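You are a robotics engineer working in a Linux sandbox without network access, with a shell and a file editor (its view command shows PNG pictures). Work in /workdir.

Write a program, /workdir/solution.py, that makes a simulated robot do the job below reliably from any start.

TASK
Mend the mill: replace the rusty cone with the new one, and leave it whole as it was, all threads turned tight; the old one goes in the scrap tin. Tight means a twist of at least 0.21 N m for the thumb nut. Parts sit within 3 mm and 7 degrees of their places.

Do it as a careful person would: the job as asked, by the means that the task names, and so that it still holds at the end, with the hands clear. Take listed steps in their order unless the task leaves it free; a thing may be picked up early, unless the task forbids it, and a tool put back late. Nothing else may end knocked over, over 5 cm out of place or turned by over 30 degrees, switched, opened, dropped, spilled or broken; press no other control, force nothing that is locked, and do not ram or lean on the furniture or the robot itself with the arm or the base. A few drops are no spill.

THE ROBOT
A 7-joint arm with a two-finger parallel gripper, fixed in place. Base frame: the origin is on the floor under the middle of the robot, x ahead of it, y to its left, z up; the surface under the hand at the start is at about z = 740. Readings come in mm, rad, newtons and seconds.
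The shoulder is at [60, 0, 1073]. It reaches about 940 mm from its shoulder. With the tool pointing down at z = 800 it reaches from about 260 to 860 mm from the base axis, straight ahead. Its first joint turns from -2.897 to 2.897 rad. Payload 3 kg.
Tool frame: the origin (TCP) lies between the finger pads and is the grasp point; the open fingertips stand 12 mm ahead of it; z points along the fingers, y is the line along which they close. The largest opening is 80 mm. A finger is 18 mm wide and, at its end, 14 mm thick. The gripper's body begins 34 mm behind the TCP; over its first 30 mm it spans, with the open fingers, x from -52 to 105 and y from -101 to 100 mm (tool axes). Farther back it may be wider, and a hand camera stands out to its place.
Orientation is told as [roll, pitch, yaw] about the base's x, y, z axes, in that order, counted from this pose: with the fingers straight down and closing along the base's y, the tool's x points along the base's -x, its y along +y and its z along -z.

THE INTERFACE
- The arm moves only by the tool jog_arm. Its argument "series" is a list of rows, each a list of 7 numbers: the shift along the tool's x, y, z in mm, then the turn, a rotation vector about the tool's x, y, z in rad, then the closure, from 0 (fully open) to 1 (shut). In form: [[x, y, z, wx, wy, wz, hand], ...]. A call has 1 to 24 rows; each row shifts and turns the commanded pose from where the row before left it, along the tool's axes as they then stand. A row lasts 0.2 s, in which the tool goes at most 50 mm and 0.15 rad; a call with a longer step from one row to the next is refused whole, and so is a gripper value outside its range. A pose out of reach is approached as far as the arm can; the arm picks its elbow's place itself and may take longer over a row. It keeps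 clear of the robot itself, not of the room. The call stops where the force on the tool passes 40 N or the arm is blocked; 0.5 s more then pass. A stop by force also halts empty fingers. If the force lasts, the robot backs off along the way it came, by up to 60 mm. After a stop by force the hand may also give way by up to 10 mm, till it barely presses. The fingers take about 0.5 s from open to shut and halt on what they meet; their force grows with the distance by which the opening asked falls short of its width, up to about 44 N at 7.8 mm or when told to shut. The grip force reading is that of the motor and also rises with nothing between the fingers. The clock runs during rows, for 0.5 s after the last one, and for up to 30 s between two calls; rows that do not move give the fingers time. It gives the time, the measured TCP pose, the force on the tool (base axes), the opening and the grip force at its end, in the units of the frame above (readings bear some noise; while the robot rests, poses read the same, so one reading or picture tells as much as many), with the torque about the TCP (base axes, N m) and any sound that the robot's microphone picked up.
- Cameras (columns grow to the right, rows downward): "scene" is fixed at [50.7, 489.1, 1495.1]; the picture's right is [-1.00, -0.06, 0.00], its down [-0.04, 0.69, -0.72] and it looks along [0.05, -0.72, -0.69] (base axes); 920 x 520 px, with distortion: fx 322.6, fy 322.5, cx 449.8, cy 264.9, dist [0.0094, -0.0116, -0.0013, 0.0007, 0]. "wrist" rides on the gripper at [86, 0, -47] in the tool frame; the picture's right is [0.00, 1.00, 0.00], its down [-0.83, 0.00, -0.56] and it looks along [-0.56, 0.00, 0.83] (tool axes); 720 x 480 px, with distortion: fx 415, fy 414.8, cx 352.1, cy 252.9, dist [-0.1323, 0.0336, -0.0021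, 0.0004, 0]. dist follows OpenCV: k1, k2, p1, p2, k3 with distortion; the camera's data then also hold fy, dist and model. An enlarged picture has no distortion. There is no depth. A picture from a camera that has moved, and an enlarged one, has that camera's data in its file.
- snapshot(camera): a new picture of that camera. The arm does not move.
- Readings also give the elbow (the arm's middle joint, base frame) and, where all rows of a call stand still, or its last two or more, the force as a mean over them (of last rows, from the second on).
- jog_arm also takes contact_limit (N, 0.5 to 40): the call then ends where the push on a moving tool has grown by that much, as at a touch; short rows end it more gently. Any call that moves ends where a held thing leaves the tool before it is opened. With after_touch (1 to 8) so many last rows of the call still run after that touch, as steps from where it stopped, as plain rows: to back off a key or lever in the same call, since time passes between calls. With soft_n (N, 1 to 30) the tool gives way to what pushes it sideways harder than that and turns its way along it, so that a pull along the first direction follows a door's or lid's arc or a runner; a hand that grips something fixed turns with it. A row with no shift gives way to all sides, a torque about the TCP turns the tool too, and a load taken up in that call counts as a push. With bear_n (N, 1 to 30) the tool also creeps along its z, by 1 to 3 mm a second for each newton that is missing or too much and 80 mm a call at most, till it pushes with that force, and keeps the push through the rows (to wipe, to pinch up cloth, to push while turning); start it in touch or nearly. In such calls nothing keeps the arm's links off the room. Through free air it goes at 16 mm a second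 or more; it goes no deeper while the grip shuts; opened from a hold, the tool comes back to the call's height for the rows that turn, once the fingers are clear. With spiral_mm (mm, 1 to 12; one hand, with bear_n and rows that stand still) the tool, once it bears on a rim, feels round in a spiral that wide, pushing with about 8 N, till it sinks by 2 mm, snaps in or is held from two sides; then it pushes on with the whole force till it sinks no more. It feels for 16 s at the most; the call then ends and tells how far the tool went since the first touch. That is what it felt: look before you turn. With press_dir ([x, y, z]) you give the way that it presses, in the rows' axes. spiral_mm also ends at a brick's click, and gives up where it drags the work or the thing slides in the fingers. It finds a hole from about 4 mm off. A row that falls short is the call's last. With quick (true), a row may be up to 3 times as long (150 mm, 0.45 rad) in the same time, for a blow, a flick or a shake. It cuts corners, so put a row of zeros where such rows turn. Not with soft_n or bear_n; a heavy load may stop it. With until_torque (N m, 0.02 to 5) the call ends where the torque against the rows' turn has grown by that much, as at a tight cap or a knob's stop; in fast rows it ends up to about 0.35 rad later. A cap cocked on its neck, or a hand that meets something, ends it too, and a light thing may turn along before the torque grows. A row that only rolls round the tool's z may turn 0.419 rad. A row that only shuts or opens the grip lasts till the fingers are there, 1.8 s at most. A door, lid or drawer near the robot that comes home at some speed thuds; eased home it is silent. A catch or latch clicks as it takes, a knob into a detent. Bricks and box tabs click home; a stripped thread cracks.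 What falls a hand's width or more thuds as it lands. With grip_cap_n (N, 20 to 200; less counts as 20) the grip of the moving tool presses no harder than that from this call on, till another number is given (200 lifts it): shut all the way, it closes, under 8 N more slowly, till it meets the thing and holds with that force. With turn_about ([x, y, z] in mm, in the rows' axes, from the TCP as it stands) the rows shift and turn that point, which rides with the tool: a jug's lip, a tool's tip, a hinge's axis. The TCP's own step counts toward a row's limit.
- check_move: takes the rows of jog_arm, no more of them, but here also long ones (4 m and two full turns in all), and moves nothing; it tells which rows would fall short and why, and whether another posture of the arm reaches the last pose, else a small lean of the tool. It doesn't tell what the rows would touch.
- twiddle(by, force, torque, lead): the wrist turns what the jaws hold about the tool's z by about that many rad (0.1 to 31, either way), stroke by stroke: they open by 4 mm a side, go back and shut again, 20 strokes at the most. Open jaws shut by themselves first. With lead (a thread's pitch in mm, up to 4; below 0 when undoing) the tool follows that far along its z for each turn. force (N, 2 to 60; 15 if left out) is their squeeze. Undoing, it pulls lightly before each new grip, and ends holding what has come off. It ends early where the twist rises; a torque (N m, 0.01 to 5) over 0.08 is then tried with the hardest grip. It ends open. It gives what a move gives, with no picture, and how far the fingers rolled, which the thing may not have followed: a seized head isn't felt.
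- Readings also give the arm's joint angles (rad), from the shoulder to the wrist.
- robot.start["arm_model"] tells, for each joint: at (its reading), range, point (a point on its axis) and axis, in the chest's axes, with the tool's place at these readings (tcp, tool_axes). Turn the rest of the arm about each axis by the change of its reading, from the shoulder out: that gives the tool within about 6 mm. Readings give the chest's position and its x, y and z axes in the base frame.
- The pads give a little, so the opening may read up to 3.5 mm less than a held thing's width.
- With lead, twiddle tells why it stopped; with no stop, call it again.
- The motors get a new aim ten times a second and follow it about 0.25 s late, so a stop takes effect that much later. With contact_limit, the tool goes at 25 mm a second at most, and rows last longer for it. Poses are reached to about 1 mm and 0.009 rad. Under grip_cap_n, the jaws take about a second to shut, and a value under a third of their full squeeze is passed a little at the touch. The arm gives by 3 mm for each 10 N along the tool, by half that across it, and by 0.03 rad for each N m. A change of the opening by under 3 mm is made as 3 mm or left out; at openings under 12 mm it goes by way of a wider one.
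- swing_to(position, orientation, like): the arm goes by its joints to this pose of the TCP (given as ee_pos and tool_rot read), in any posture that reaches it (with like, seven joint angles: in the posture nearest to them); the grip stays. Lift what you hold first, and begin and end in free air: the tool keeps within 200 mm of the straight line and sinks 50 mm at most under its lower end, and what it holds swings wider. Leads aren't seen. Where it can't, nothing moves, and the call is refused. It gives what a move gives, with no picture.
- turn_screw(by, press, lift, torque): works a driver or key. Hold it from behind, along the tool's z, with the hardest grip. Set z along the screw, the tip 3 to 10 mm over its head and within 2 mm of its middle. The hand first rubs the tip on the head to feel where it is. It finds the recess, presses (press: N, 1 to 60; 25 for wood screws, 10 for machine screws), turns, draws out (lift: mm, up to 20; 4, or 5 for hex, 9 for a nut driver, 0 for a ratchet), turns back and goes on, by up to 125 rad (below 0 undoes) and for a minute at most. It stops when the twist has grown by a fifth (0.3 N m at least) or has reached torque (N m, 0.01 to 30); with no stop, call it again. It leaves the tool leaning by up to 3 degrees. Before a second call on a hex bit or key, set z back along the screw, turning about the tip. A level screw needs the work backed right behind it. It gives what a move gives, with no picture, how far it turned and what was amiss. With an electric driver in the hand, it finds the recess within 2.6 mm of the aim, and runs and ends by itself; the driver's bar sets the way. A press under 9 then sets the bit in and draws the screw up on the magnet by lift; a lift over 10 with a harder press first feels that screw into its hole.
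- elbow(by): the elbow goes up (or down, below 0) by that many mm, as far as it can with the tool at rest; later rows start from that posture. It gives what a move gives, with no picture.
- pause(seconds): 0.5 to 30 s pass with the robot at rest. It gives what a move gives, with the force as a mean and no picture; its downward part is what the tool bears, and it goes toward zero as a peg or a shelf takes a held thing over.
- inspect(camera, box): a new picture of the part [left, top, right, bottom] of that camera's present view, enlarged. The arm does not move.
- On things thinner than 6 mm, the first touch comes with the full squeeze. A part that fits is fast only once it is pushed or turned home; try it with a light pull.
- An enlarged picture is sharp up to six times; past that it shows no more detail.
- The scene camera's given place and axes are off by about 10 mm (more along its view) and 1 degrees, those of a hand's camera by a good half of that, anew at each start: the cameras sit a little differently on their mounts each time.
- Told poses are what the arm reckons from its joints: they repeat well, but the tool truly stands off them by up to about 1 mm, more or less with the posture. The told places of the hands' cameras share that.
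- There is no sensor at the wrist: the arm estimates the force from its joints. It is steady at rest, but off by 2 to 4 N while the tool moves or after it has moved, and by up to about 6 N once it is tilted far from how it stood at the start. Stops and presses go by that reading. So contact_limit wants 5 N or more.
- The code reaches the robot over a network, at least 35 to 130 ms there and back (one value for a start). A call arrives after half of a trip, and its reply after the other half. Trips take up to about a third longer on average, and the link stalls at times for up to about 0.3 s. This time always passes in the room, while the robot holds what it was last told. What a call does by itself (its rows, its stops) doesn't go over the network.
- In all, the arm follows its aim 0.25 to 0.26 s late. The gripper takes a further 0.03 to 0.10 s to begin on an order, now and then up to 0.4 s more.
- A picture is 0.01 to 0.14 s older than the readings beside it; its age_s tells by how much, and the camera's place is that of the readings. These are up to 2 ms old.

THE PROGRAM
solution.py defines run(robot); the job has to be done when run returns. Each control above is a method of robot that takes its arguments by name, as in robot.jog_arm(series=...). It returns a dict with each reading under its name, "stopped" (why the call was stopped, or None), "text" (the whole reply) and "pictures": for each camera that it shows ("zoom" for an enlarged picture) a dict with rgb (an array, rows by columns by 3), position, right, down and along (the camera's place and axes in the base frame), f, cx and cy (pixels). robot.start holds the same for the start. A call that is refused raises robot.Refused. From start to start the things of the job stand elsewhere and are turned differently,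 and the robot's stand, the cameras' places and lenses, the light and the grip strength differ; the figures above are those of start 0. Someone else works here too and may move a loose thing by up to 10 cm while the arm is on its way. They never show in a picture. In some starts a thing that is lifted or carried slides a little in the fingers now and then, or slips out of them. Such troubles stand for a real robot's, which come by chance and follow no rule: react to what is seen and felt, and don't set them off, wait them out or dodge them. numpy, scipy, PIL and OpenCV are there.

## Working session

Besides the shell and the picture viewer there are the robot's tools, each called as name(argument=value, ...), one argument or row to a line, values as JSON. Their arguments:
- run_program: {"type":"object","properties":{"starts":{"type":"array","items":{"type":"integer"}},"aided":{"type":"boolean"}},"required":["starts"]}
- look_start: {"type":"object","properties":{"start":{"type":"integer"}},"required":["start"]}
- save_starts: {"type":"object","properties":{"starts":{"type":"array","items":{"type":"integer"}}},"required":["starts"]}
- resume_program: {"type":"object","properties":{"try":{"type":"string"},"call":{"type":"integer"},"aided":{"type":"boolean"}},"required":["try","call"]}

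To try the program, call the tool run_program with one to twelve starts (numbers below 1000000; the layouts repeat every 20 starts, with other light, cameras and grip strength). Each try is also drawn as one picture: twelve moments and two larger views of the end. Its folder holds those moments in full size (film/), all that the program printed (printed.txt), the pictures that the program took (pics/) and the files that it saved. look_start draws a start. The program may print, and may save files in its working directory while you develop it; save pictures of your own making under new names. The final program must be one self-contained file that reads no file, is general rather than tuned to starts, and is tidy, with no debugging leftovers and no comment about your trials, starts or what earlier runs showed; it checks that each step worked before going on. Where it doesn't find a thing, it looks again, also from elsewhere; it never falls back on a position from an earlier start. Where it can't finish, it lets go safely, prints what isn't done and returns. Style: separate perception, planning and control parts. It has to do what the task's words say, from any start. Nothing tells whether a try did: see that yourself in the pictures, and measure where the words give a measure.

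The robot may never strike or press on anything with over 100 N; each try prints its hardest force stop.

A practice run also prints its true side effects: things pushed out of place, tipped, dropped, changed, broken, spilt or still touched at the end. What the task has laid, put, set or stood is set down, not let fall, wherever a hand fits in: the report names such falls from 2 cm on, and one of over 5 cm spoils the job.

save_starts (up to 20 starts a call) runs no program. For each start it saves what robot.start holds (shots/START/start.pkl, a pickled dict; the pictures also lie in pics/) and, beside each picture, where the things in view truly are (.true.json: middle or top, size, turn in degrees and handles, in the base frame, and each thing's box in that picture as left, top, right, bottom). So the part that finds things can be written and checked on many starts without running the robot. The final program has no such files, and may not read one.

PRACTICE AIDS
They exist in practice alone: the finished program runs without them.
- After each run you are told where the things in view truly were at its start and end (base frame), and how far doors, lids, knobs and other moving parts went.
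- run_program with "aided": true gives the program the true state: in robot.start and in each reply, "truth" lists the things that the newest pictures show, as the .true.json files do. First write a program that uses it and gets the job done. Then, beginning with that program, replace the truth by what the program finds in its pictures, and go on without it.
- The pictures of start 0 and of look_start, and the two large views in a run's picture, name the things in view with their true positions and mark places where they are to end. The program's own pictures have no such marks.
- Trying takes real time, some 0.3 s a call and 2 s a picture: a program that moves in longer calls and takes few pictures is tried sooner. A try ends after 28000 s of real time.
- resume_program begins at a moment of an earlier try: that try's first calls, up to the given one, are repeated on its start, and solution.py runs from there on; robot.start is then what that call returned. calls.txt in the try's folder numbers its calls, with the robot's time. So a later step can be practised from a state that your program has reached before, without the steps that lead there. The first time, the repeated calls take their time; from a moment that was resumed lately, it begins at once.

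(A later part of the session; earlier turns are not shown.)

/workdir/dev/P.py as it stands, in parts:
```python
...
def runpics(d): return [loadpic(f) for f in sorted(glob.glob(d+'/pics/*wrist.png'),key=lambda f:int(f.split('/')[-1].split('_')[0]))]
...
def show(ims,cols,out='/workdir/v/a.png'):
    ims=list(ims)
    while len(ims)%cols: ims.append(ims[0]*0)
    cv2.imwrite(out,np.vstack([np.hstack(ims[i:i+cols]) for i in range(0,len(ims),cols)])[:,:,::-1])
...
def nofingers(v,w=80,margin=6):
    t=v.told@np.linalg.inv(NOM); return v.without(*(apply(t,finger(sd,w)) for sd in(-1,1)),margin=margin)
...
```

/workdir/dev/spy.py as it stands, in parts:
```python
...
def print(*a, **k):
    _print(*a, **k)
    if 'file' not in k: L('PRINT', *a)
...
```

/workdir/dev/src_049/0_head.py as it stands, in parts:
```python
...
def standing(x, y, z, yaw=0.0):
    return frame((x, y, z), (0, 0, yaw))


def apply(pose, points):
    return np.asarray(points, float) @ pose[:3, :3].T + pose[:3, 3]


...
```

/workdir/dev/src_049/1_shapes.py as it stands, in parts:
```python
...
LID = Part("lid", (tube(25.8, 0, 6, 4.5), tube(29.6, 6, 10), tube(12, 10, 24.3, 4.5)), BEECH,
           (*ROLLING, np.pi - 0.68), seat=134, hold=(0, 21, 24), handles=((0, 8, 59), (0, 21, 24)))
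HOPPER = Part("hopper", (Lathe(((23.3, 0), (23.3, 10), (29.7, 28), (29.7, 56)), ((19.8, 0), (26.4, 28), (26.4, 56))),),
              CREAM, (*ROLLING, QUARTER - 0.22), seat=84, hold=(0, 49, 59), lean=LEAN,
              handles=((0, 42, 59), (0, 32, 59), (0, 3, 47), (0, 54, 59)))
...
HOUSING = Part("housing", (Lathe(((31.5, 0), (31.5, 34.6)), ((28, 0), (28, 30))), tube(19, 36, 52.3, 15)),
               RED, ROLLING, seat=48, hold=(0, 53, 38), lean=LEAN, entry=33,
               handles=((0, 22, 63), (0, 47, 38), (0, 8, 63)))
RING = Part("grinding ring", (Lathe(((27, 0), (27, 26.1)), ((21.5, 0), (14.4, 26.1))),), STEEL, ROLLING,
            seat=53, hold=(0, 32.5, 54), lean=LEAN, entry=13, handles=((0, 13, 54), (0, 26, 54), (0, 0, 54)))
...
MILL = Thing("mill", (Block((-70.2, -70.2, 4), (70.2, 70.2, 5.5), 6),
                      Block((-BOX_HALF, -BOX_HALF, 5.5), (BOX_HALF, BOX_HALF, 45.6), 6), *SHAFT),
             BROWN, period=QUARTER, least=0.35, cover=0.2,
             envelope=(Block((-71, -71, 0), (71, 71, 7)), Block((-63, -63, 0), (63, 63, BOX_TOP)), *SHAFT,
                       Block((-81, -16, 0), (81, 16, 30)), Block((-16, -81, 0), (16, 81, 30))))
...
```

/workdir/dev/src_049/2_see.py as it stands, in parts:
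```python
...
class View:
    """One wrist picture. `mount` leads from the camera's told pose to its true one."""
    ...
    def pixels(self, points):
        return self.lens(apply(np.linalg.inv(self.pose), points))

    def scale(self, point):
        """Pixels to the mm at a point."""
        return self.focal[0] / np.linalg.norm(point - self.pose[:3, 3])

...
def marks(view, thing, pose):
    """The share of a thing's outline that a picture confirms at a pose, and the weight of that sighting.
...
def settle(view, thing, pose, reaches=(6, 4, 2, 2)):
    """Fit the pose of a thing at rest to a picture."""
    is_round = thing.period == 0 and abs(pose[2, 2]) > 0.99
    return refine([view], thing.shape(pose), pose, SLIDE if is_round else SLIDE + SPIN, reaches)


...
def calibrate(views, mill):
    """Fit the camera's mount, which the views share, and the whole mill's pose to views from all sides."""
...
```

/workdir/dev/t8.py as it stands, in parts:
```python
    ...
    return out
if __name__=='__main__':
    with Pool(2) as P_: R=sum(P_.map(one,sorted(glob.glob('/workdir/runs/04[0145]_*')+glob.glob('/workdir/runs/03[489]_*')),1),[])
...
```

run_program(
  starts=[201,202,203,204,205,206,207,208,209,211,212,214],
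  aided=false,
)

```text
start 201: the program ran to its end; ended at 1487 s after 599 calls; force stops 0; side effects: none; picture: runs/049_start201/film.png
truly, at the start (base frame, mm): cone middle [783.0, 230.0, 752.0], turned 35.0 degrees; mill housing middle [660.0, 225.0, 814.0], turned -90.0 degrees; seed hopper middle [660.0, 225.0, 852.0], turned -90.0 degrees; hopper lid middle [660.0, 225.0, 886.0], turned -90.0 degrees; mill crank middle [660.0, 194.0, 915.0], turned -90.0 degrees; thumb nut middle [660.0, 225.0, 919.0], turned -90.0 degrees; scrap tin top [669.0, 493.0, 744.0], turned -83.0 degrees; pin cap middle [570.0, -153.0, 748.0], turned -90.0 degrees
truly, at the end (base frame, mm): mill housing middle [660.0, 226.0, 814.0], turned 2.0 degrees; seed hopper middle [660.0, 226.0, 852.0], turned -91.0 degrees; hopper lid middle [660.0, 226.0, 886.0], turned -103.0 degrees; mill crank middle [660.0, 195.0, 915.0], turned -91.0 degrees; thumb nut middle [660.0, 225.0, 919.0], turned 117.0 degrees; rusty cone middle [668.0, 495.0, 756.0], turned -45.0 degrees; scrap tin top [669.0, 493.0, 744.0], turned -83.0 degrees; poppy mill middle [655.0, 225.0, 832.0], turned -90.0 degrees; red slider middle [605.0, 85.0, 753.0], turned -100.0 degrees; mill leaflet middle [937.0, 147.0, 873.0], turned -90.0 degrees; scrap tin middle [669.0, 493.0, 751.0], turned -83.0 degrees; swivel cover middle [425.0, 385.0, 752.0], turned -92.0 degrees
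Mishap: the arm was stopped in row 8: the held thing left the tool; the commanded pose is now the measured one.
Mishap: the arm was stopped in row 3: the held thing left the tool; the commanded pose is now the measured one.
Mishap: the arm was stopped in row 5: the held thing left the tool; the commanded pose is now the measured one.
Mishap: the arm was stopped in row 6: the held thing left the tool; the commanded pose is now the measured one.
The mill is mended and the rusty cone is in the scrap tin.

start 202: the program ran to its end; ended at 1225 s after 507 calls; force stops 0; side effects: none; picture: runs/049_start202/film.png
truly, at the start (base frame, mm): cone middle [592.0, 115.0, 752.0], turned 105.0 degrees; mill housing middle [660.0, 325.0, 814.0], turned -90.0 degrees; seed hopper middle [660.0, 325.0, 852.0], turned -90.0 degrees; hopper lid middle [660.0, 325.0, 886.0], turned -90.0 degrees; mill crank middle [660.0, 294.0, 915.0], turned -90.0 degrees; thumb nut middle [660.0, 325.0, 919.0], turned -90.0 degrees; scrap tin top [663.0, 483.0, 744.0], turned -100.0 degrees
truly, at the end (base frame, mm): mill housing middle [660.0, 325.0, 814.0], turned -91.0 degrees; seed hopper middle [660.0, 325.0, 852.0], turned -91.0 degrees; hopper lid middle [660.0, 325.0, 886.0], turned -91.0 degrees; mill crank middle [660.0, 294.0, 915.0], turned -92.0 degrees; thumb nut middle [660.0, 325.0, 919.0], turned -170.0 degrees; rusty cone middle [663.0, 485.0, 756.0], turned -46.0 degrees; scrap tin top [663.0, 483.0, 744.0], turned -99.0 degrees; poppy mill middle [655.0, 325.0, 832.0], turned -90.0 degrees; mill leaflet middle [877.0, 255.0, 873.0], turned -97.0 degrees; red slider middle [605.0, 185.0, 753.0], turned -100.0 degrees; scrap tin middle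 [663.0, 483.0, 751.0], turned -99.0 degrees; swivel cover middle [425.0, 485.0, 752.0], turned -92.0 degrees
Mishap: the fingers missed the grinding ring.
The mill is mended and the rusty cone is in the scrap tin.

start 203: the program ran to its end; ended at 1241 s after 491 calls; force stops 1, the hardest at 40 N; side effects: none; picture: runs/049_start203/film.png
truly, at the start (base frame, mm): cone middle [771.0, -103.0, 752.0], turned -159.0 degrees; mill housing middle [660.0, 125.0, 814.0], turned -90.0 degrees; seed hopper middle [660.0, 125.0, 852.0], turned -90.0 degrees; hopper lid middle [660.0, 125.0, 886.0], turned -90.0 degrees; mill crank middle [660.0, 94.0, 915.0], turned -90.0 degrees; thumb nut middle [660.0, 125.0, 919.0], turned -90.0 degrees; scrap tin top [719.0, 354.0, 744.0], turned -72.0 degrees; pin cap middle [570.0, -253.0, 748.0], turned -90.0 degrees; swivel cover middle [571.0, -320.0, 752.0], turned -90.0 degrees; red slider middle [605.0, -15.0, 753.0], turned -100.0 degrees; pin cap middle [640.0, -253.0, 748.0], turned -90.0 degrees; yellow slider middle [555.0, -395.0, 753.0], turned -90.0 degrees; pin cap middle [710.0, -253.0, 748.0], turned -90.0 degrees
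truly, at the end (base frame, mm): mill housing middle [659.0, 125.0, 814.0], turned -90.0 degrees; seed hopper middle [659.0, 125.0, 852.0], turned -91.0 degrees; hopper lid middle [659.0, 125.0, 886.0], turned -92.0 degrees; mill crank middle [660.0, 94.0, 915.0], turned -90.0 degrees; thumb nut middle [660.0, 125.0, 919.0], turned -140.0 degrees; rusty cone middle [720.0, 354.0, 756.0], turned -105.0 degrees; scrap tin top [719.0, 354.0, 744.0], turned -72.0 degrees; poppy mill middle [655.0, 125.0, 832.0], turned -90.0 degrees; red slider middle [605.0, -15.0, 753.0], turned -100.0 degrees; mill leaflet middle [944.0, 25.0, 873.0], turned -90.0 degrees; scrap tin middle [719.0, 354.0, 751.0], turned -72.0 degrees; swivel cover middle [425.0, 285.0, 752.0], turned -92.0 degrees
The mill is mended and the rusty cone is in the scrap tin.

start 204: the program ran to its end; ended at 1232 s after 514 calls; force stops 0; side effects: none; picture: runs/049_start204/film.png
truly, at the start (base frame, mm): cone middle [710.0, -20.0, 752.0], turned -101.0 degrees; mill housing middle [660.0, 125.0, 814.0], turned -90.0 degrees; seed hopper middle [660.0, 125.0, 852.0], turned -90.0 degrees; hopper lid middle [660.0, 125.0, 886.0], turned -90.0 degrees; mill crank middle [660.0, 94.0, 915.0], turned -90.0 degrees; thumb nut middle [660.0, 125.0, 919.0], turned -90.0 degrees; scrap tin top [720.0, 369.0, 744.0], turned -122.0 degrees
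truly, at the end (base frame, mm): mill housing middle [661.0, 125.0, 814.0], turned -90.0 degrees; seed hopper middle [660.0, 125.0, 852.0], turned -90.0 degrees; hopper lid middle [661.0, 125.0, 886.0], turned -91.0 degrees; mill crank middle [660.0, 94.0, 915.0], turned -91.0 degrees; thumb nut middle [660.0, 125.0, 919.0], turned -88.0 degrees; rusty cone middle [721.0, 370.0, 756.0], turned -135.0 degrees; scrap tin top [720.0, 369.0, 744.0], turned -122.0 degrees; poppy mill middle [655.0, 125.0, 832.0], turned -90.0 degrees; mill leaflet middle [878.0, -37.0, 873.0], turned -97.0 degrees; red slider middle [605.0, -15.0, 753.0], turned -100.0 degrees; scrap tin middle [720.0, 369.0, 751.0], turned -122.0 degrees; swivel cover middle [425.0, 285.0, 752.0], turned -92.0 degrees
The mill is mended and the rusty cone is in the scrap tin.

start 205: the program ran to its end; ended at 1734 s after 696 calls; force stops 0; side effects: none; picture: runs/049_start205/film.png
truly, at the start (base frame, mm): cone middle [710.0, 81.0, 752.0], turned -7.0 degrees; mill housing middle [660.0, 225.0, 814.0], turned -90.0 degrees; seed hopper middle [660.0, 225.0, 852.0], turned -90.0 degrees; hopper lid middle [660.0, 225.0, 886.0], turned -90.0 degrees; mill crank middle [660.0, 194.0, 915.0], turned -90.0 degrees; thumb nut middle [660.0, 225.0, 919.0], turned -90.0 degrees; scrap tin top [854.0, 392.0, 744.0], turned -94.0 degrees; pin cap middle [570.0, -153.0, 748.0], turned -90.0 degrees; red slider middle [605.0, 85.0, 753.0], turned -100.0 degrees; pin cap middle [640.0, -153.0, 748.0], turned -90.0 degrees; swivel cover middle [571.0, -220.0, 752.0], turned -90.0 degrees; pin cap middle [710.0, -153.0, 748.0], turned -90.0 degrees
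truly, at the end (base frame, mm): mill housing middle [660.0, 225.0, 814.0], turned -90.0 degrees; seed hopper middle [660.0, 225.0, 852.0], turned -124.0 degrees; hopper lid middle [661.0, 225.0, 886.0], turned 14.0 degrees; mill crank middle [661.0, 195.0, 915.0], turned -91.0 degrees; thumb nut middle [661.0, 225.0, 919.0], turned 46.0 degrees; rusty cone middle [836.0, 394.0, 756.0], turned 148.0 degrees; scrap tin top [854.0, 392.0, 744.0], turned -94.0 degrees; poppy mill middle [656.0, 225.0, 832.0], turned -90.0 degrees; red slider middle [605.0, 85.0, 753.0], turned -100.0 degrees; mill leaflet middle [876.0, 34.0, 873.0], turned -89.0 degrees; scrap tin middle [854.0, 392.0, 751.0], turned -94.0 degrees; swivel cover middle [425.0, 385.0, 752.0], turned -92.0 degrees
Mishap: the arm was stopped in row 4: the held thing left the tool; the commanded pose is now the measured one.
Mishap: the arm has no way there.
Mishap: the arm was stopped in row 5: the held thing left the tool; the commanded pose is now the measured one.
Mishap: the fingers missed the lid.
The mill is mended and the rusty cone is in the scrap tin.

start 206: the program ran to its end; ended at 1178 s after 476 calls; force stops 0; side effects: none; picture: runs/049_start206/film.png
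truly, at the start (base frame, mm): cone middle [780.0, 154.0, 752.0], turned -159.0 degrees; mill housing middle [660.0, 325.0, 814.0], turned -90.0 degrees; seed hopper middle [660.0, 325.0, 852.0], turned -90.0 degrees; hopper lid middle [660.0, 325.0, 886.0], turned -90.0 degrees; mill crank middle [660.0, 294.0, 915.0], turned -90.0 degrees; thumb nut middle [660.0, 325.0, 919.0], turned -90.0 degrees; scrap tin top [714.0, 486.0, 744.0], turned -87.0 degrees; pin cap middle [570.0, -53.0, 748.0], turned -90.0 degrees; swivel cover middle [571.0, -120.0, 752.0], turned -90.0 degrees; pin cap middle [640.0, -53.0, 748.0], turned -90.0 degrees; yellow slider middle [555.0, -195.0, 753.0], turned -90.0 degrees
truly, at the end (base frame, mm): mill housing middle [661.0, 325.0, 814.0], turned -91.0 degrees; seed hopper middle [660.0, 325.0, 852.0], turned -90.0 degrees; hopper lid middle [660.0, 325.0, 886.0], turned -89.0 degrees; mill crank middle [659.0, 294.0, 915.0], turned -92.0 degrees; thumb nut middle [660.0, 325.0, 919.0], turned -172.0 degrees; rusty cone middle [703.0, 487.0, 756.0], turned -46.0 degrees; scrap tin top [714.0, 486.0, 744.0], turned -87.0 degrees; poppy mill middle [655.0, 325.0, 832.0], turned -90.0 degrees; mill leaflet middle [938.0, 295.0, 873.0], turned -90.0 degrees; red slider middle [605.0, 185.0, 753.0], turned -100.0 degrees; scrap tin middle [714.0, 486.0, 751.0], turned -87.0 degrees; swivel cover middle [425.0, 485.0, 752.0], turned -92.0 degrees
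The mill is mended and the rusty cone is in the scrap tin.

start 207: the program ran to its end; ended at 1209 s after 475 calls; force stops 0; side effects: none; picture: runs/049_start207/film.png
truly, at the start (base frame, mm): cone middle [752.0, -90.0, 752.0], turned 110.0 degrees; mill housing middle [710.0, 125.0, 814.0], turned -90.0 degrees; seed hopper middle [710.0, 125.0, 852.0], turned -90.0 degrees; hopper lid middle [710.0, 125.0, 886.0], turned -90.0 degrees; mill crank middle [710.0, 94.0, 915.0], turned -90.0 degrees; thumb nut middle [710.0, 125.0, 919.0], turned -90.0 degrees; scrap tin top [769.0, 294.0, 744.0], turned -91.0 degrees; swivel cover middle [475.0, 285.0, 752.0], turned -92.0 degrees
truly, at the end (base frame, mm): mill housing middle [710.0, 126.0, 814.0], turned -89.0 degrees; seed hopper middle [711.0, 125.0, 852.0], turned -90.0 degrees; hopper lid middle [710.0, 126.0, 886.0], turned -90.0 degrees; mill crank middle [710.0, 95.0, 915.0], turned -91.0 degrees; thumb nut middle [710.0, 125.0, 919.0], turned -136.0 degrees; rusty cone middle [771.0, 293.0, 756.0], turned -104.0 degrees; scrap tin top [769.0, 294.0, 744.0], turned -91.0 degrees; poppy mill middle [705.0, 125.0, 832.0], turned -90.0 degrees; mill leaflet middle [981.0, 57.0, 873.0], turned -90.0 degrees; red slider middle [655.0, -15.0, 753.0], turned -100.0 degrees; scrap tin middle [769.0, 294.0, 751.0], turned -91.0 degrees; swivel cover middle [475.0, 285.0, 752.0], turned -92.0 degrees
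The mill is mended and the rusty cone is in the scrap tin.

start 208: the program ran to its end; ended at 1672 s after 635 calls; force stops 0; side effects: none; picture: runs/049_start208/film.png
truly, at the start (base frame, mm): cone middle [677.0, 92.0, 752.0], turned -28.0 degrees; mill housing middle [660.0, 225.0, 814.0], turned -90.0 degrees; seed hopper middle [660.0, 225.0, 852.0], turned -90.0 degrees; hopper lid middle [660.0, 225.0, 886.0], turned -90.0 degrees; mill crank middle [660.0, 194.0, 915.0], turned -90.0 degrees; thumb nut middle [660.0, 225.0, 919.0], turned -90.0 degrees; scrap tin top [709.0, 448.0, 744.0], turned -127.0 degrees
truly, at the end (base frame, mm): mill housing middle [659.0, 225.0, 814.0], turned -90.0 degrees; seed hopper middle [660.0, 225.0, 852.0], turned -90.0 degrees; hopper lid middle [659.0, 225.0, 886.0], turned 4.0 degrees; mill crank middle [661.0, 194.0, 915.0], turned -87.0 degrees; thumb nut middle [660.0, 225.0, 919.0], turned -72.0 degrees; rusty cone middle [710.0, 448.0, 756.0], turned -90.0 degrees; scrap tin top [709.0, 448.0, 744.0], turned -127.0 degrees; poppy mill middle [655.0, 225.0, 832.0], turned -90.0 degrees; mill leaflet middle [873.0, 142.0, 873.0], turned -96.0 degrees; red slider middle [605.0, 85.0, 753.0], turned -100.0 degrees; scrap tin middle [709.0, 448.0, 751.0], turned -127.0 degrees; swivel cover middle [425.0, 385.0, 752.0], turned -92.0 degrees
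Mishap: the arm was stopped in row 8: the held thing left the tool; the commanded pose is now the measured one.
Mishap: the fingers missed the lid.
Mishap: the arm was stopped in row 5: the held thing left the tool; the commanded pose is now the measured one.
Mishap: the arm was stopped in row 3: the held thing left the tool; the commanded pose is now the measured one.
Mishap: the arm has no way there.
Mishap: the arm has no way there.
Mishap: the arm has no way there.
The mill is mended and the rusty cone is in the scrap tin.

start 209: the program ran to its end; ended at 1237 s after 501 calls; force stops 0; side effects: none; picture: runs/049_start209/film.png
truly, at the start (base frame, mm): cone middle [667.0, -39.0, 752.0], turned -141.0 degrees; mill housing middle [660.0, 225.0, 814.0], turned -90.0 degrees; seed hopper middle [660.0, 225.0, 852.0], turned -90.0 degrees; hopper lid middle [660.0, 225.0, 886.0], turned -90.0 degrees; mill crank middle [660.0, 194.0, 915.0], turned -90.0 degrees; thumb nut middle [660.0, 225.0, 919.0], turned -90.0 degrees; scrap tin top [665.0, 452.0, 744.0], turned -114.0 degrees; swivel cover middle [425.0, 385.0, 752.0], turned -92.0 degrees; poppy mill middle [655.0, 225.0, 832.0], turned -90.0 degrees; scrap tin middle [665.0, 452.0, 751.0], turned -114.0 degrees
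truly, at the end (base frame, mm): mill housing middle [660.0, 226.0, 814.0], turned 15.0 degrees; seed hopper middle [660.0, 226.0, 852.0], turned -90.0 degrees; hopper lid middle [660.0, 226.0, 886.0], turned -90.0 degrees; mill crank middle [659.0, 195.0, 915.0], turned -92.0 degrees; thumb nut middle [660.0, 225.0, 919.0], turned 7.0 degrees; rusty cone middle [665.0, 452.0, 756.0], turned -109.0 degrees; scrap tin top [665.0, 452.0, 744.0], turned -114.0 degrees; poppy mill middle [655.0, 225.0, 832.0], turned -90.0 degrees; red slider middle [605.0, 85.0, 753.0], turned -100.0 degrees; mill leaflet middle [953.0, 152.0, 873.0], turned -90.0 degrees; scrap tin middle [665.0, 452.0, 751.0], turned -114.0 degrees; swivel cover middle [425.0, 385.0, 752.0], turned -92.0 degrees
The mill is mended and the rusty cone is in the scrap tin.

start 211: the program ran to its end; ended at 1175 s after 472 calls; force stops 0; side effects: none; picture: runs/049_start211/film.png
truly, at the start (base frame, mm): cone middle [684.0, 62.0, 752.0], turned 69.0 degrees; mill housing middle [660.0, 225.0, 814.0], turned -90.0 degrees; seed hopper middle [660.0, 225.0, 852.0], turned -90.0 degrees; hopper lid middle [660.0, 225.0, 886.0], turned -90.0 degrees; mill crank middle [660.0, 194.0, 915.0], turned -90.0 degrees; thumb nut middle [660.0, 225.0, 919.0], turned -90.0 degrees; scrap tin top [671.0, 465.0, 744.0], turned -82.0 degrees; red slider middle [605.0, 85.0, 753.0], turned -100.0 degrees; poppy mill middle [655.0, 225.0, 832.0], turned -90.0 degrees
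truly, at the end (base frame, mm): mill housing middle [660.0, 225.0, 814.0], turned -89.0 degrees; seed hopper middle [660.0, 224.0, 852.0], turned -91.0 degrees; hopper lid middle [661.0, 225.0, 886.0], turned -91.0 degrees; mill crank middle [660.0, 194.0, 915.0], turned -91.0 degrees; thumb nut middle [660.0, 225.0, 919.0], turned 44.0 degrees; rusty cone middle [672.0, 465.0, 756.0], turned -106.0 degrees; scrap tin top [671.0, 465.0, 744.0], turned -82.0 degrees; poppy mill middle [655.0, 225.0, 832.0], turned -90.0 degrees; mill leaflet middle [883.0, 110.0, 873.0], turned -93.0 degrees; red slider middle [605.0, 85.0, 753.0], turned -100.0 degrees; scrap tin middle [671.0, 465.0, 751.0], turned -82.0 degrees; swivel cover middle [425.0, 385.0, 752.0], turned -92.0 degrees
The mill is mended and the rusty cone is in the scrap tin.

start 212: the program ran to its end; ended at 1268 s after 505 calls; force stops 0; side effects: none; picture: runs/049_start212/film.png
truly, at the start (base frame, mm): cone middle [826.0, 128.0, 752.0], turned -168.0 degrees; mill housing middle [710.0, 125.0, 814.0], turned -90.0 degrees; seed hopper middle [710.0, 125.0, 852.0], turned -90.0 degrees; hopper lid middle [710.0, 125.0, 886.0], turned -90.0 degrees; mill crank middle [710.0, 94.0, 915.0], turned -90.0 degrees; thumb nut middle [710.0, 125.0, 919.0], turned -90.0 degrees; scrap tin top [696.0, 383.0, 744.0], turned -78.0 degrees; red slider middle [655.0, -15.0, 753.0], turned -100.0 degrees; poppy mill middle [705.0, 125.0, 832.0], turned -90.0 degrees; pin cap middle [620.0, -253.0, 748.0], turned -90.0 degrees
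truly, at the end (base frame, mm): mill housing middle [711.0, 124.0, 814.0], turned -89.0 degrees; seed hopper middle [711.0, 125.0, 852.0], turned -87.0 degrees; hopper lid middle [711.0, 125.0, 886.0], turned -90.0 degrees; mill crank middle [711.0, 94.0, 915.0], turned -90.0 degrees; thumb nut middle [710.0, 125.0, 919.0], turned 51.0 degrees; rusty cone middle [697.0, 383.0, 756.0], turned -90.0 degrees; scrap tin top [696.0, 383.0, 744.0], turned -78.0 degrees; poppy mill middle [705.0, 125.0, 832.0], turned -90.0 degrees; red slider middle [655.0, -15.0, 753.0], turned -100.0 degrees; mill leaflet middle [970.0, -10.0, 873.0], turned -90.0 degrees; scrap tin middle [696.0, 383.0, 751.0], turned -78.0 degrees; swivel cover middle [475.0, 285.0, 752.0], turned -92.0 degrees
Mishap: the arm was stopped in row 6: the held thing left the tool; the commanded pose is now the measured one.
The mill is mended and the rusty cone is in the scrap tin.

start 214: the program ran to its end; ended at 1371 s after 585 calls; force stops 0; side effects: none; picture: runs/049_start214/film.png
truly, at the start (base frame, mm): cone middle [780.0, -23.0, 752.0], turned 140.0 degrees; mill housing middle [660.0, 75.0, 814.0], turned -90.0 degrees; seed hopper middle [660.0, 75.0, 852.0], turned -90.0 degrees; hopper lid middle [660.0, 75.0, 886.0], turned -90.0 degrees; mill crank middle [660.0, 44.0, 915.0], turned -90.0 degrees; thumb nut middle [660.0, 75.0, 919.0], turned -90.0 degrees; scrap tin top [726.0, 257.0, 744.0], turned -114.0 degrees; swivel cover middle [425.0, 235.0, 752.0], turned -92.0 degrees; poppy mill middle [655.0, 75.0, 832.0], turned -90.0 degrees
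truly, at the end (base frame, mm): mill housing middle [661.0, 75.0, 814.0], turned -90.0 degrees; seed hopper middle [661.0, 75.0, 852.0], turned -90.0 degrees; hopper lid middle [661.0, 76.0, 886.0], turned -92.0 degrees; mill crank middle [660.0, 45.0, 915.0], turned -91.0 degrees; thumb nut middle [660.0, 75.0, 919.0], turned -133.0 degrees; rusty cone middle [727.0, 257.0, 756.0], turned -135.0 degrees; scrap tin top [726.0, 257.0, 744.0], turned -114.0 degrees; poppy mill middle [655.0, 75.0, 832.0], turned -90.0 degrees; red slider middle [605.0, -65.0, 753.0], turned -100.0 degrees; mill leaflet middle [939.0, -61.0, 873.0], turned -92.0 degrees; scrap tin middle [726.0, 257.0, 751.0], turned -114.0 degrees; swivel cover middle [425.0, 235.0, 752.0], turned -92.0 degrees
Mishap: the fingers missed the grinding ring.
Mishap: the arm has no way there.
The mill is mended and the rusty cone is in the scrap tin.
```

```bash
cd /workdir && md5sum solution.py runs/049_start203/solution.py && ls runs/049_start203/film && python3 - <<'E'
import cv2,glob,numpy as np
for d in sorted(glob.glob('/workdir/runs/049_*'))[:1]:
    for f in sorted(glob.glob(d+'/film/*')): print(f.split('/')[-1],cv2.imread(f).shape if f.endswith('png') else '')
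E
cat runs/049_start203/calls.txt | awk '{d=$2-p; p=$2; printf "%s:%s(%.1f) ", $1, substr($4,1,3), d}' | fold -w 220 | head -50
```

```text
bdc64156c5210dbcbe6d3b4d7a84a62a  solution.py
bdc64156c5210dbcbe6d3b4d7a84a62a  runs/049_start203/solution.py
00_0s.png
01_26s.png
02_72s.png
03_288s.png
04_341s.png
05_402s.png
06_496s.png
07_582s.png
08_684s.png
09_801s.png
10_1068s.png
11_1241s.png
00_0s.png (400, 640, 3)
01_34s.png (400, 640, 3)
02_73s.png (400, 640, 3)
03_315s.png (400, 640, 3)
04_392s.png (400, 640, 3)
05_460s.png (400, 640, 3)
06_571s.png (400, 640, 3)
07_677s.png (400, 640, 3)
08_838s.png (400, 640, 3)
09_1032s.png (400, 640, 3)
10_1256s.png (400, 640, 3)
11_1487s.png (400, 640, 3)
1:jog(1.0) 2:jog(3.0) 3:sna(0.0) 4:che(10.7) 5:jog(2.0) 6:sna(0.0) 7:che(0.5) 8:jog(3.2) 9:sna(0.0) 10:che(0.5) 11:jog(3.2) 12:sna(0.1) 13:che(0.4) 14:jog(1.6) 15:sna(0.1) 16:che(0.5) 17:jog(3.3) 18:sna(0.1) 19:che(0.6) 
20:jog(3.0) 21:sna(0.0) 22:che(0.4) 23:jog(1.7) 24:sna(0.1) 25:che(0.5) 26:jog(2.4) 27:sna(0.0) 28:che(27.3) 29:jog(1.4) 30:sna(0.1) 31:jog(2.2) 32:che(0.3) 33:jog(1.8) 34:jog(1.6) 35:jog(1.4) 36:twi(74.0) 37:jog(1.0) 38
:jog(0.9) 39:twi(72.9) 40:jog(1.0) 41:jog(1.0) 42:twi(61.9) 43:jog(1.0) 44:jog(1.2) 45:jog(1.3) 46:jog(1.4) 47:jog(1.2) 48:jog(1.0) 49:jog(1.3) 50:jog(2.4) 51:jog(1.9) 52:che(2.1) 53:jog(1.6) 54:jog(2.3) 55:jog(1.6) 56:j
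og(2.8) 57:jog(1.2) 58:jog(2.0) 59:che(0.4) 60:jog(1.4) 61:sna(0.1) 62:che(0.8) 63:jog(5.3) 64:jog(3.6) 65:sna(0.1) 66:jog(2.0) 67:che(0.3) 68:jog(1.8) 69:jog(1.6) 70:jog(1.3) 71:jog(1.8) 72:jog(3.1) 73:che(3.8) 74:jog(1
.3) 75:jog(1.4) 76:jog(2.0) 77:jog(1.6) 78:jog(3.0) 79:jog(1.4) 80:jog(1.8) 81:che(0.4) 82:jog(1.6) 83:sna(0.1) 84:che(0.8) 85:jog(2.9) 86:sna(0.1) 87:jog(2.3) 88:che(0.3) 89:jog(1.6) 90:jog(0.9) 91:jog(1.6) 92:jog(1.4) 
93:jog(1.6) 94:jog(4.0) 95:che(3.7) 96:jog(1.2) 97:jog(2.4) 98:jog(1.5) 99:jog(2.5) 100:jog(1.1) 101:jog(1.9) 102:che(0.4) 103:jog(1.4) 104:sna(0.0) 105:che(0.8) 106:jog(2.6) 107:sna(0.1) 108:jog(2.0) 109:che(0.4) 110:jo
g(1.6) 111:jog(1.7) 112:jog(1.4) 113:jog(1.6) 114:jog(5.4) 115:jog(1.2) 116:che(0.6) 117:jog(1.6) 118:jog(2.2) 119:jog(1.6) 120:jog(2.5) 121:jog(1.2) 122:jog(2.2) 123:che(0.4) 124:jog(1.4) 125:jog(1.4) 126:jog(0.9) 127:s
na(0.1) 128:che(0.7) 129:jog(1.2) 130:jog(2.0) 131:sna(0.1) 132:jog(1.9) 133:che(0.3) 134:jog(1.4) 135:jog(4.2) 136:jog(1.4) 137:jog(1.7) 138:jog(5.5) 139:jog(1.4) 140:che(0.9) 141:jog(1.2) 142:jog(2.5) 143:jog(1.6) 144:
jog(2.6) 145:jog(1.1) 146:jog(2.5) 147:che(0.4) 148:jog(1.3) 149:sna(0.1) 150:che(0.7) 151:jog(2.6) 152:sna(0.1) 153:jog(1.7) 154:che(0.4) 155:jog(1.6) 156:jog(2.9) 157:jog(1.4) 158:jog(1.8) 159:jog(5.5) 160:jog(2.5) 161
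:che(1.1) 162:jog(1.2) 163:jog(2.0) 164:jog(2.2) 165:jog(1.6) 166:jog(2.6) 167:jog(1.0) 168:jog(1.8) 169:che(0.4) 170:jog(1.4) 171:sna(0.1) 172:che(0.7) 173:jog(2.9) 174:sna(0.1) 175:jog(1.7) 176:che(0.4) 177:jog(1.6) 17
8:jog(3.6) 179:jog(1.3) 180:jog(1.6) 181:jog(5.5) 182:jog(2.4) 183:che(0.9) 184:jog(1.1) 185:jog(3.0) 186:jog(1.6) 187:jog(2.8) 188:jog(1.2) 189:jog(1.8) 190:che(0.3) 191:jog(1.4) 192:sna(0.1) 193:che(0.8) 194:jog(1.4) 1
95:jog(2.7) 196:sna(0.1) 197:jog(1.7) 198:che(0.3) 199:jog(1.6) 200:jog(4.2) 201:jog(1.3) 202:jog(1.6) 203:jog(2.0) 204:jog(1.0) 205:jog(5.4) 206:jog(1.6) 207:che(6.4) 208:jog(1.2) 209:jog(1.8) 210:sna(0.1) 211:che(5.2) 
212:jog(1.9) 213:jog(1.0) 214:jog(1.6) 215:jog(2.7) 216:jog(1.2) 217:jog(2.2) 218:che(0.4) 219:jog(1.8) 220:sna(0.1) 221:che(1.3) 222:jog(1.0) 223:jog(2.1) 224:jog(5.3) 225:jog(1.4) 226:jog(2.0) 227:jog(1.0) 228:jog(1.3)
 229:sna(0.1) 230:jog(1.3) 231:che(0.3) 232:jog(1.4) 233:jog(1.8) 234:jog(1.4) 235:jog(1.5) 236:jog(1.9) 237:che(0.5) 238:jog(2.2) 239:jog(3.2) 240:sna(0.1) 241:che(0.7) 242:jog(1.6) 243:jog(1.1) 244:jog(1.4) 245:jog(3.4
) 246:jog(5.2) 247:jog(0.9) 248:jog(1.2) 249:jog(2.8) 250:jog(1.1) 251:jog(4.7) 252:che(0.4) 253:jog(1.5) 254:sna(0.1) 255:che(0.9) 256:jog(2.8) 257:sna(0.1) 258:jog(1.4) 259:che(0.4) 260:jog(1.3) 261:jog(1.6) 262:jog(1.
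4) 263:jog(1.5) 264:jog(1.9) 265:che(0.9) 266:jog(2.2) 267:jog(2.1) 268:sna(0.1) 269:che(0.9) 270:jog(1.5) 271:jog(1.8) 272:jog(1.4) 273:jog(3.3) 274:jog(5.0) 275:jog(2.9) 276:jog(1.1) 277:jog(4.0) 278:che(0.4) 279:jog(1
.4) 280:sna(0.1) 281:che(0.9) 282:jog(1.0) 283:jog(2.8) 284:jog(1.5) 285:sna(0.1) 286:jog(1.6) 287:che(0.3) 288:jog(1.4) 289:jog(1.5) 290:jog(1.6) 291:jog(1.6) 292:jog(1.8) 293:che(1.5) 294:jog(2.2) 295:jog(2.4) 296:jog(
2.6) 297:sna(0.0) 298:che(1.0) 299:jog(1.6) 300:jog(2.5) 301:jog(1.2) 302:jog(3.4) 303:jog(4.4) 304:jog(2.7) 305:jog(1.2) 306:jog(3.4) 307:che(0.4) 308:jog(1.6) 309:sna(0.1) 310:che(1.1) 311:jog(4.6) 312:jog(1.4) 313:sna
(0.0) 314:jog(1.5) 315:che(0.4) 316:jog(1.4) 317:jog(2.0) 318:jog(1.4) 319:jog(1.7) 320:jog(1.9) 321:che(0.9) 322:jog(2.0) 323:jog(2.0) 324:sna(0.0) 325:che(0.9) 326:jog(1.4) 327:jog(1.2) 328:jog(1.4) 329:jog(3.3) 330:jo
g(4.4) 331:jog(3.0) 332:jog(1.6) 333:jog(4.5) 334:che(0.4) 335:jog(1.3) 336:sna(0.1) 337:che(1.2) 338:jog(5.3) 339:jog(1.4) 340:sna(0.1) 341:jog(1.5) 342:che(0.3) 343:jog(1.4) 344:jog(1.8) 345:jog(1.4) 346:jog(1.5) 347:j
og(1.9) 348:che(0.5) 349:jog(3.0) 350:sna(0.0) 351:che(1.1) 352:jog(1.5) 353:jog(1.2) 354:jog(1.4) 355:jog(3.4) 356:jog(4.1) 357:jog(3.0) 358:jog(1.1) 359:jog(2.3) 360:che(0.4) 361:jog(1.5) 362:sna(0.1) 363:che(1.4) 364:
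jog(2.6) 365:sna(0.0) 366:jog(1.7) 367:che(0.3) 368:jog(1.4) 369:jog(1.5) 370:jog(1.4) 371:jog(1.2) 372:jog(1.9) 373:che(0.5) 374:jog(2.2) 375:jog(2.1) 376:sna(0.1) 377:che(1.2) 378:jog(1.3) 379:jog(1.2) 380:jog(1.4) 381
:jog(3.3) 382:jog(2.2) 383:jog(3.0) 384:jog(1.1) 385:jog(2.9) 386:che(0.4) 387:jog(1.5) 388:sna(0.1) 389:che(1.5) 390:jog(5.4) 391:jog(0.9) 392:sna(0.1) 393:jog(1.6) 394:che(0.3) 395:jog(1.5) 396:jog(1.6) 397:jog(1.4) 39
8:jog(1.6) 399:jog(1.8) 400:che(0.7) 401:jog(2.2) 402:jog(2.2) 403:sna(0.0) 404:che(1.3) 405:jog(1.4) 406:jog(1.2) 407:jog(1.3) 408:jog(3.4) 409:jog(1.2) 410:jog(2.9) 411:jog(1.2) 412:jog(2.3) 413:che(0.3) 414:jog(1.8) 4
15:sna(0.0) 416:che(1.5) 417:jog(3.0) 418:sna(0.0) 419:jog(1.5) 420:che(0.4) 421:jog(1.3) 422:jog(1.6) 423:jog(1.4) 424:jog(1.6) 425:jog(1.8) 426:che(0.5) 427:jog(2.8) 428:sna(0.1) 429:che(1.3) 430:jog(1.4) 431:jog(1.2) 
432:jog(1.3) 433:jog(3.0) 434:jog(1.1) 435:jog(1.0) 436:jog(1.0) 437:twi(70.3) 438:jog(1.0) 439:jog(1.0) 440:twi(65.5) 441:jog(0.9) 442:jog(1.0) 443:twi(65.0) 444:jog(1.0) 445:jog(0.9) 446:twi(27.3) 447:jog(1.2) 448:jog(
2.0) 449:che(0.4) 450:jog(1.7) 451:sna(0.1) 452:jog(2.4) 453:che(0.3) 454:jog(3.4) 455:jog(1.5) 456:jog(1.4) 457:jog(2.8) 458:jog(1.1) 459:jog(1.9) 460:che(0.4) 461:jog(1.7) 462:sna(0.1) 463:jog(1.8) 464:che(0.3) 465:jog
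(1.8) 466:jog(1.6) 467:jog(1.4) 468:jog(1.1) 469:jog(1.0) 470:twi(17.3) 471:jog(1.2) 472:jog(2.1) 473:che(0.3) 474:jog(2.4) 475:jog(1.2) 476:sna(0.1) 477:che(0.7) 478:jog(2.8) 479:sna(0.1) 480:che(1.4) 481:jog(5.0) 482:s
na(0.1) 483:che(0.4) 484:jog(2.4) 485:sna(0.1) 486:che(0.5) 487:jog(3.6) 488:sna(0.1) 489:che(0.5) 490:jog(3.3) 491:sna(0.1) 
```

View /workdir/runs/049_start203/film.png

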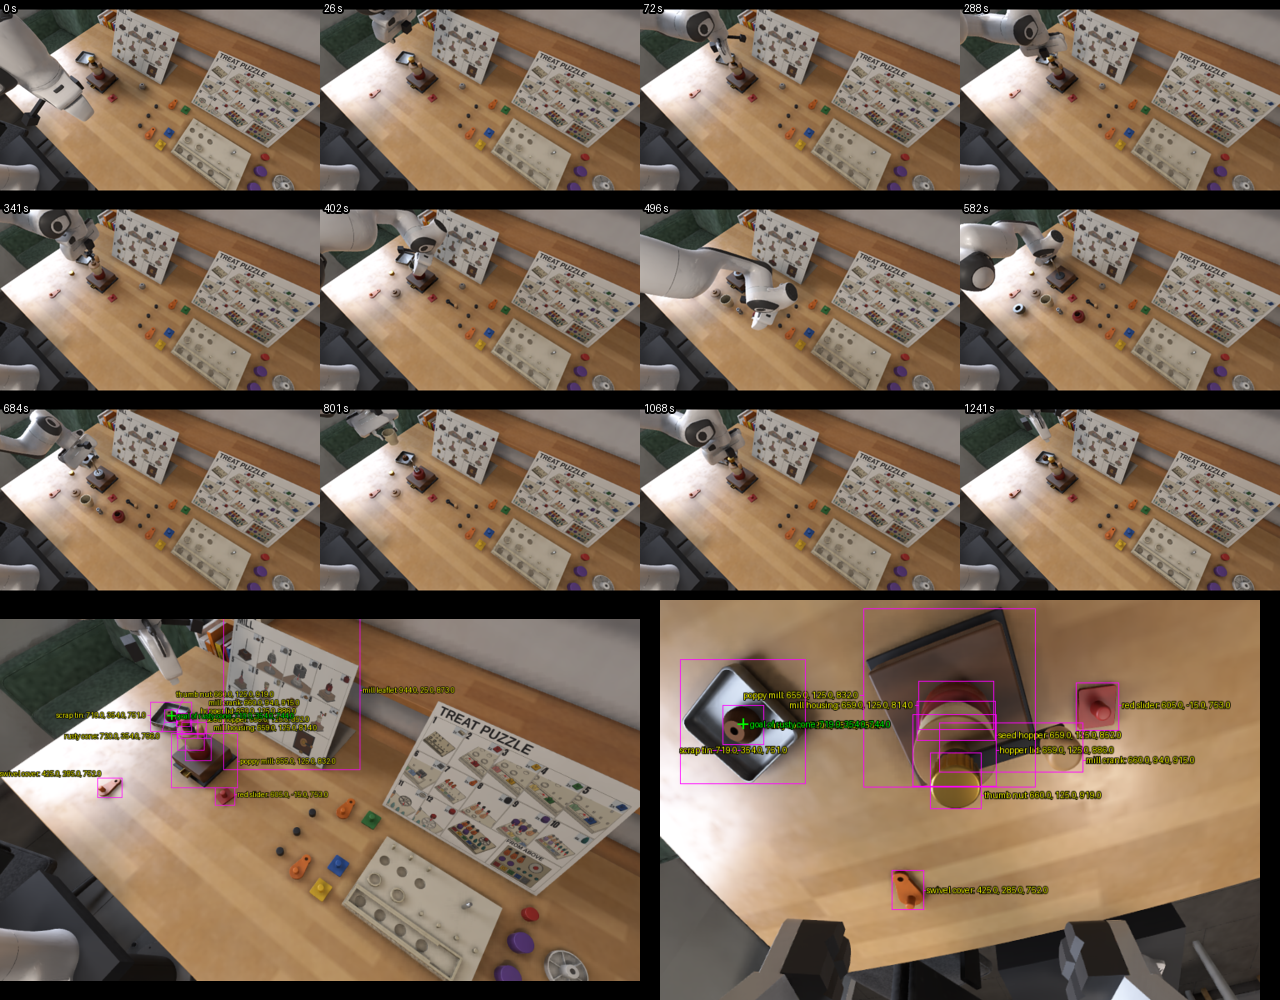

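```bash
cd /workdir/dev && cat > t9.py <<'E'
from P import *
from multiprocessing import Pool
XY={201:(660,225),202:(660,325),203:(660,125),204:(660,125),205:(660,225),206:(660,325),207:(710,125),208:(660,225),209:(660,225),211:(660,225),212:(710,125),214:(660,75)}
def one(s):
    pics=runpics('/workdir/runs/049_start%d'%s); mount=np.eye(4)
    views=[nofingers(View(p,mount)) for p in pics[4:10]]
    mill=calibrate(views,standing(*XY[s],740,np.pi/2))
    rows=[]
    for i,p in enumerate(pics):
        if i<len(pics)//2-6: continue
        v=View(p,mount); c=apply(mill,(0,0,100)); px=v.pixels(c)
        if not(90<px[0]<630 and 80<px[1]<340): continue
        sh={q:marks(v,q,mill@standing(0,0,q.seat))[0] for q in (RING,HOUSING,HOPPER)}
        rows.append((i,sh,px,v.scale(c)))
    out=[]
    for want,nots in ((RING,(HOUSING,HOPPER)),(HOUSING,(HOPPER,))):
        first_cover=max([i for i,sh,_,_ in rows if sh[want]>0.45 and all(sh[n]<0.3 for n in nots)])
        i,sh,px,sc=[r for r in rows if r[0]==first_cover][0]
        h=int(62*sc); im=cv2.resize(cv2.getRectSubPix(pics[i]['rgb'],(2*h,2*h),tuple(map(float,px))),(260,260),interpolation=cv2.INTER_CUBIC)
        cv2.putText(im,'%d #%d/%d'%(s,i,len(pics)),(4,18),0,0.6,(0,255,0),2); out.append(im)
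    return out
if __name__=='__main__':
    with Pool(2) as P_: R=P_.map(one,sorted(XY))
    show([r[0] for r in R]+[r[1] for r in R],6)
E
time python3 t9.py
```

```text
multiprocessing.pool.RemoteTraceback: 
"""
Traceback (most recent call last):
  File "/workdir/dev/t9.py", line 17, in one
    first_cover=max([i for i,sh,_,_ in rows if sh[want]>0.45 and all(sh[n]<0.3 for n in nots)])
ValueError: max() iterable argument is empty
"""

The above exception was the direct cause of the following exception:

Traceback (most recent call last):
  File "/workdir/dev/t9.py", line 23, in <module>
    with Pool(2) as P_: R=P_.map(one,sorted(XY))
                          ~~~~~~^^^^^^^^^^^^^^^^
ValueError: max() iterable argument is empty

real	0m48.736s
user	1m23.397s
sys	0m2.035s
```

View /workdir/v/a.png

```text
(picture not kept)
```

```bash
cd /workdir/dev && cat > t9.py <<'E'
from P import *
from multiprocessing import Pool
XY={201:(660,225),202:(660,325),203:(660,125),204:(660,125),205:(660,225),206:(660,325),207:(710,125),208:(660,225),209:(660,225),211:(660,225),212:(710,125),214:(660,75)}
def one(s):
    pics=runpics('/workdir/runs/049_start%d'%s); mount=np.eye(4)
    views=[nofingers(View(p,mount)) for p in pics[4:10]]
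    mill=calibrate(views,standing(*XY[s],740,np.pi/2))
    rows=[]
    for i,p in enumerate(pics):
        if i<20: continue
        v=View(p,mount); c=apply(mill,(0,0,100)); px=v.pixels(c)
        if not(90<px[0]<630 and 60<px[1]<360): continue
        m=settle(v,MILL,mill,(8,6,4,2,2))
        sh={q:marks(v,q,m@standing(0,0,q.seat))[0] for q in (RING,HOUSING,HOPPER,LID)}
        rows.append((i,sh,px,v.scale(c)))
    out=[]
    for want,nots in ((RING,(HOUSING,HOPPER,LID)),(HOUSING,(HOPPER,LID))):
        ok=[r for r in rows if r[1][want]>0.4 and all(r[1][n]<0.3 for n in nots)]
        if not ok:
            print(s,want.name,'none',[(r[0],[round(float(x),2) for x in r[1].values()]) for r in rows]); out.append(np.zeros((260,260,3),np.uint8)); continue
        i,sh,px,sc=ok[-1]
        h=int(62*sc); im=cv2.resize(cv2.getRectSubPix(pics[i]['rgb'],(2*h,2*h),tuple(map(float,px))),(260,260),interpolation=cv2.INTER_CUBIC)
        cv2.putText(im,'%d #%d/%d'%(s,i,len(pics)),(4,18),0,0.6,(0,255,0),2); out.append(im)
    return out
if __name__=='__main__':
    with Pool(2) as P_: R=P_.map(one,sorted(XY))
    show([r[0] for r in R]+[r[1] for r in R],6,'/workdir/v/inner.png')
E
time python3 t9.py && ls -la /workdir/v/inner.png
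```

```text
-rw-r--r-- 1 agent agent 1910099 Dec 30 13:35 /workdir/v/inner.png
real	0m58.152s
user	1m49.501s
sys	0m1.721s
```

View /workdir/v/inner.png

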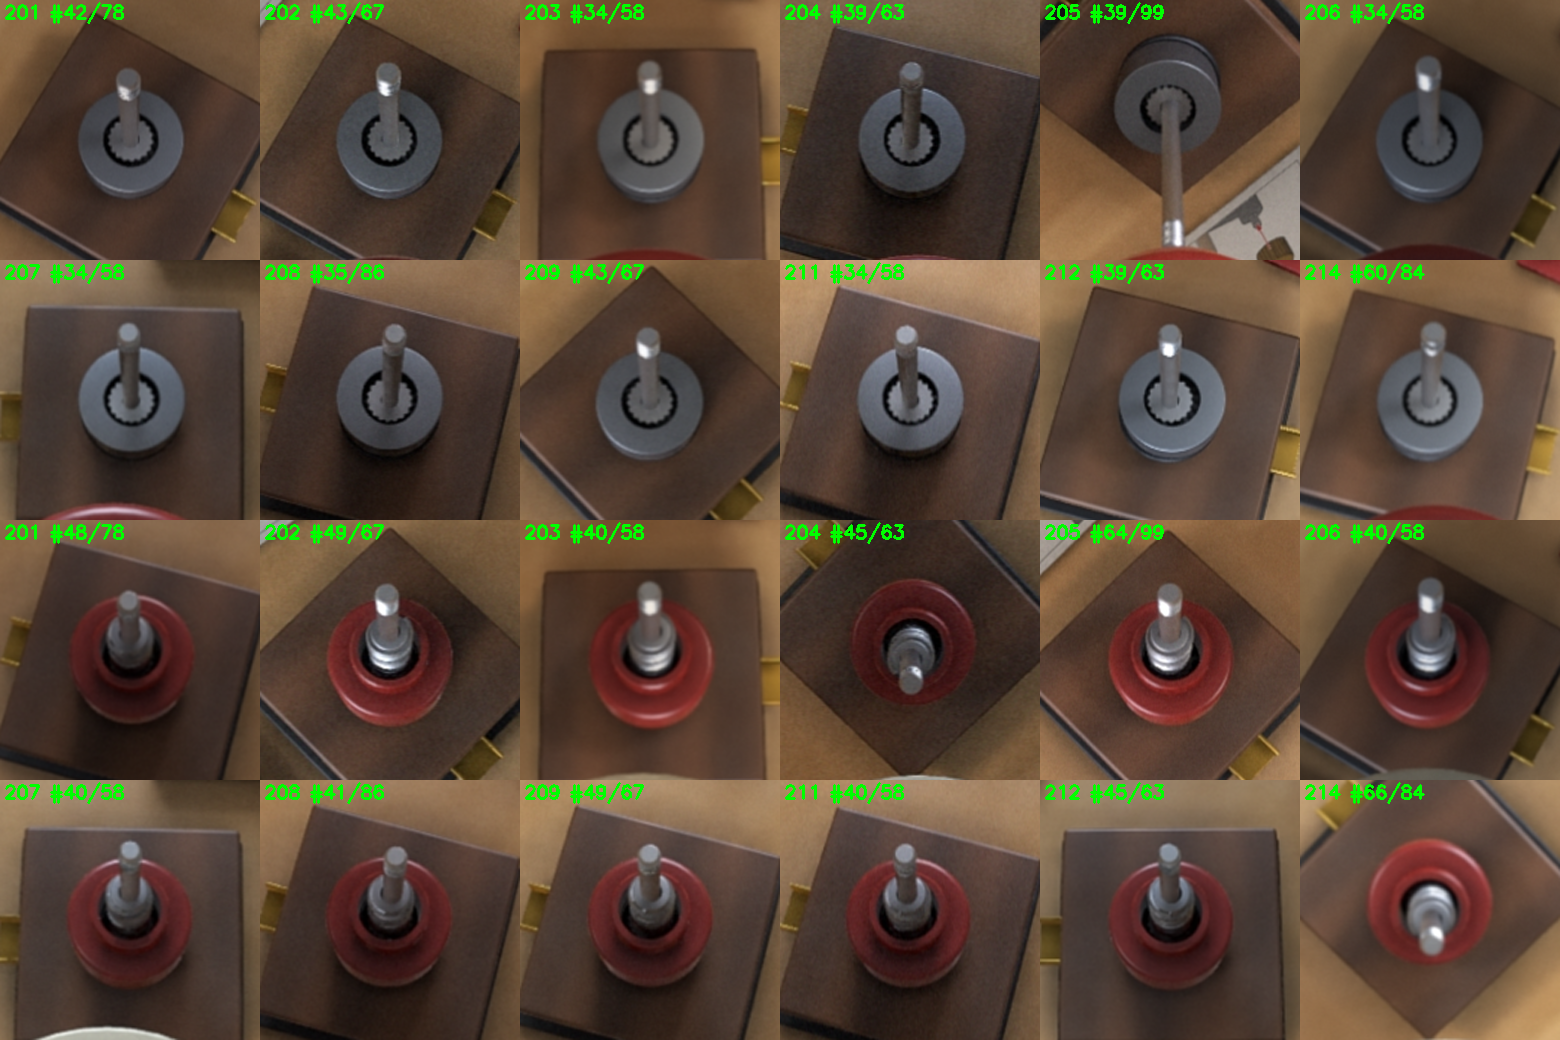

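```bash
cd /workdir && cp solution.py dev/final_049.py && printf 'def run(robot):\n    print(robot.start["stopped"])\n    print(robot.start["text"][:900])\n' > solution.py
```

```text
(no output)
```

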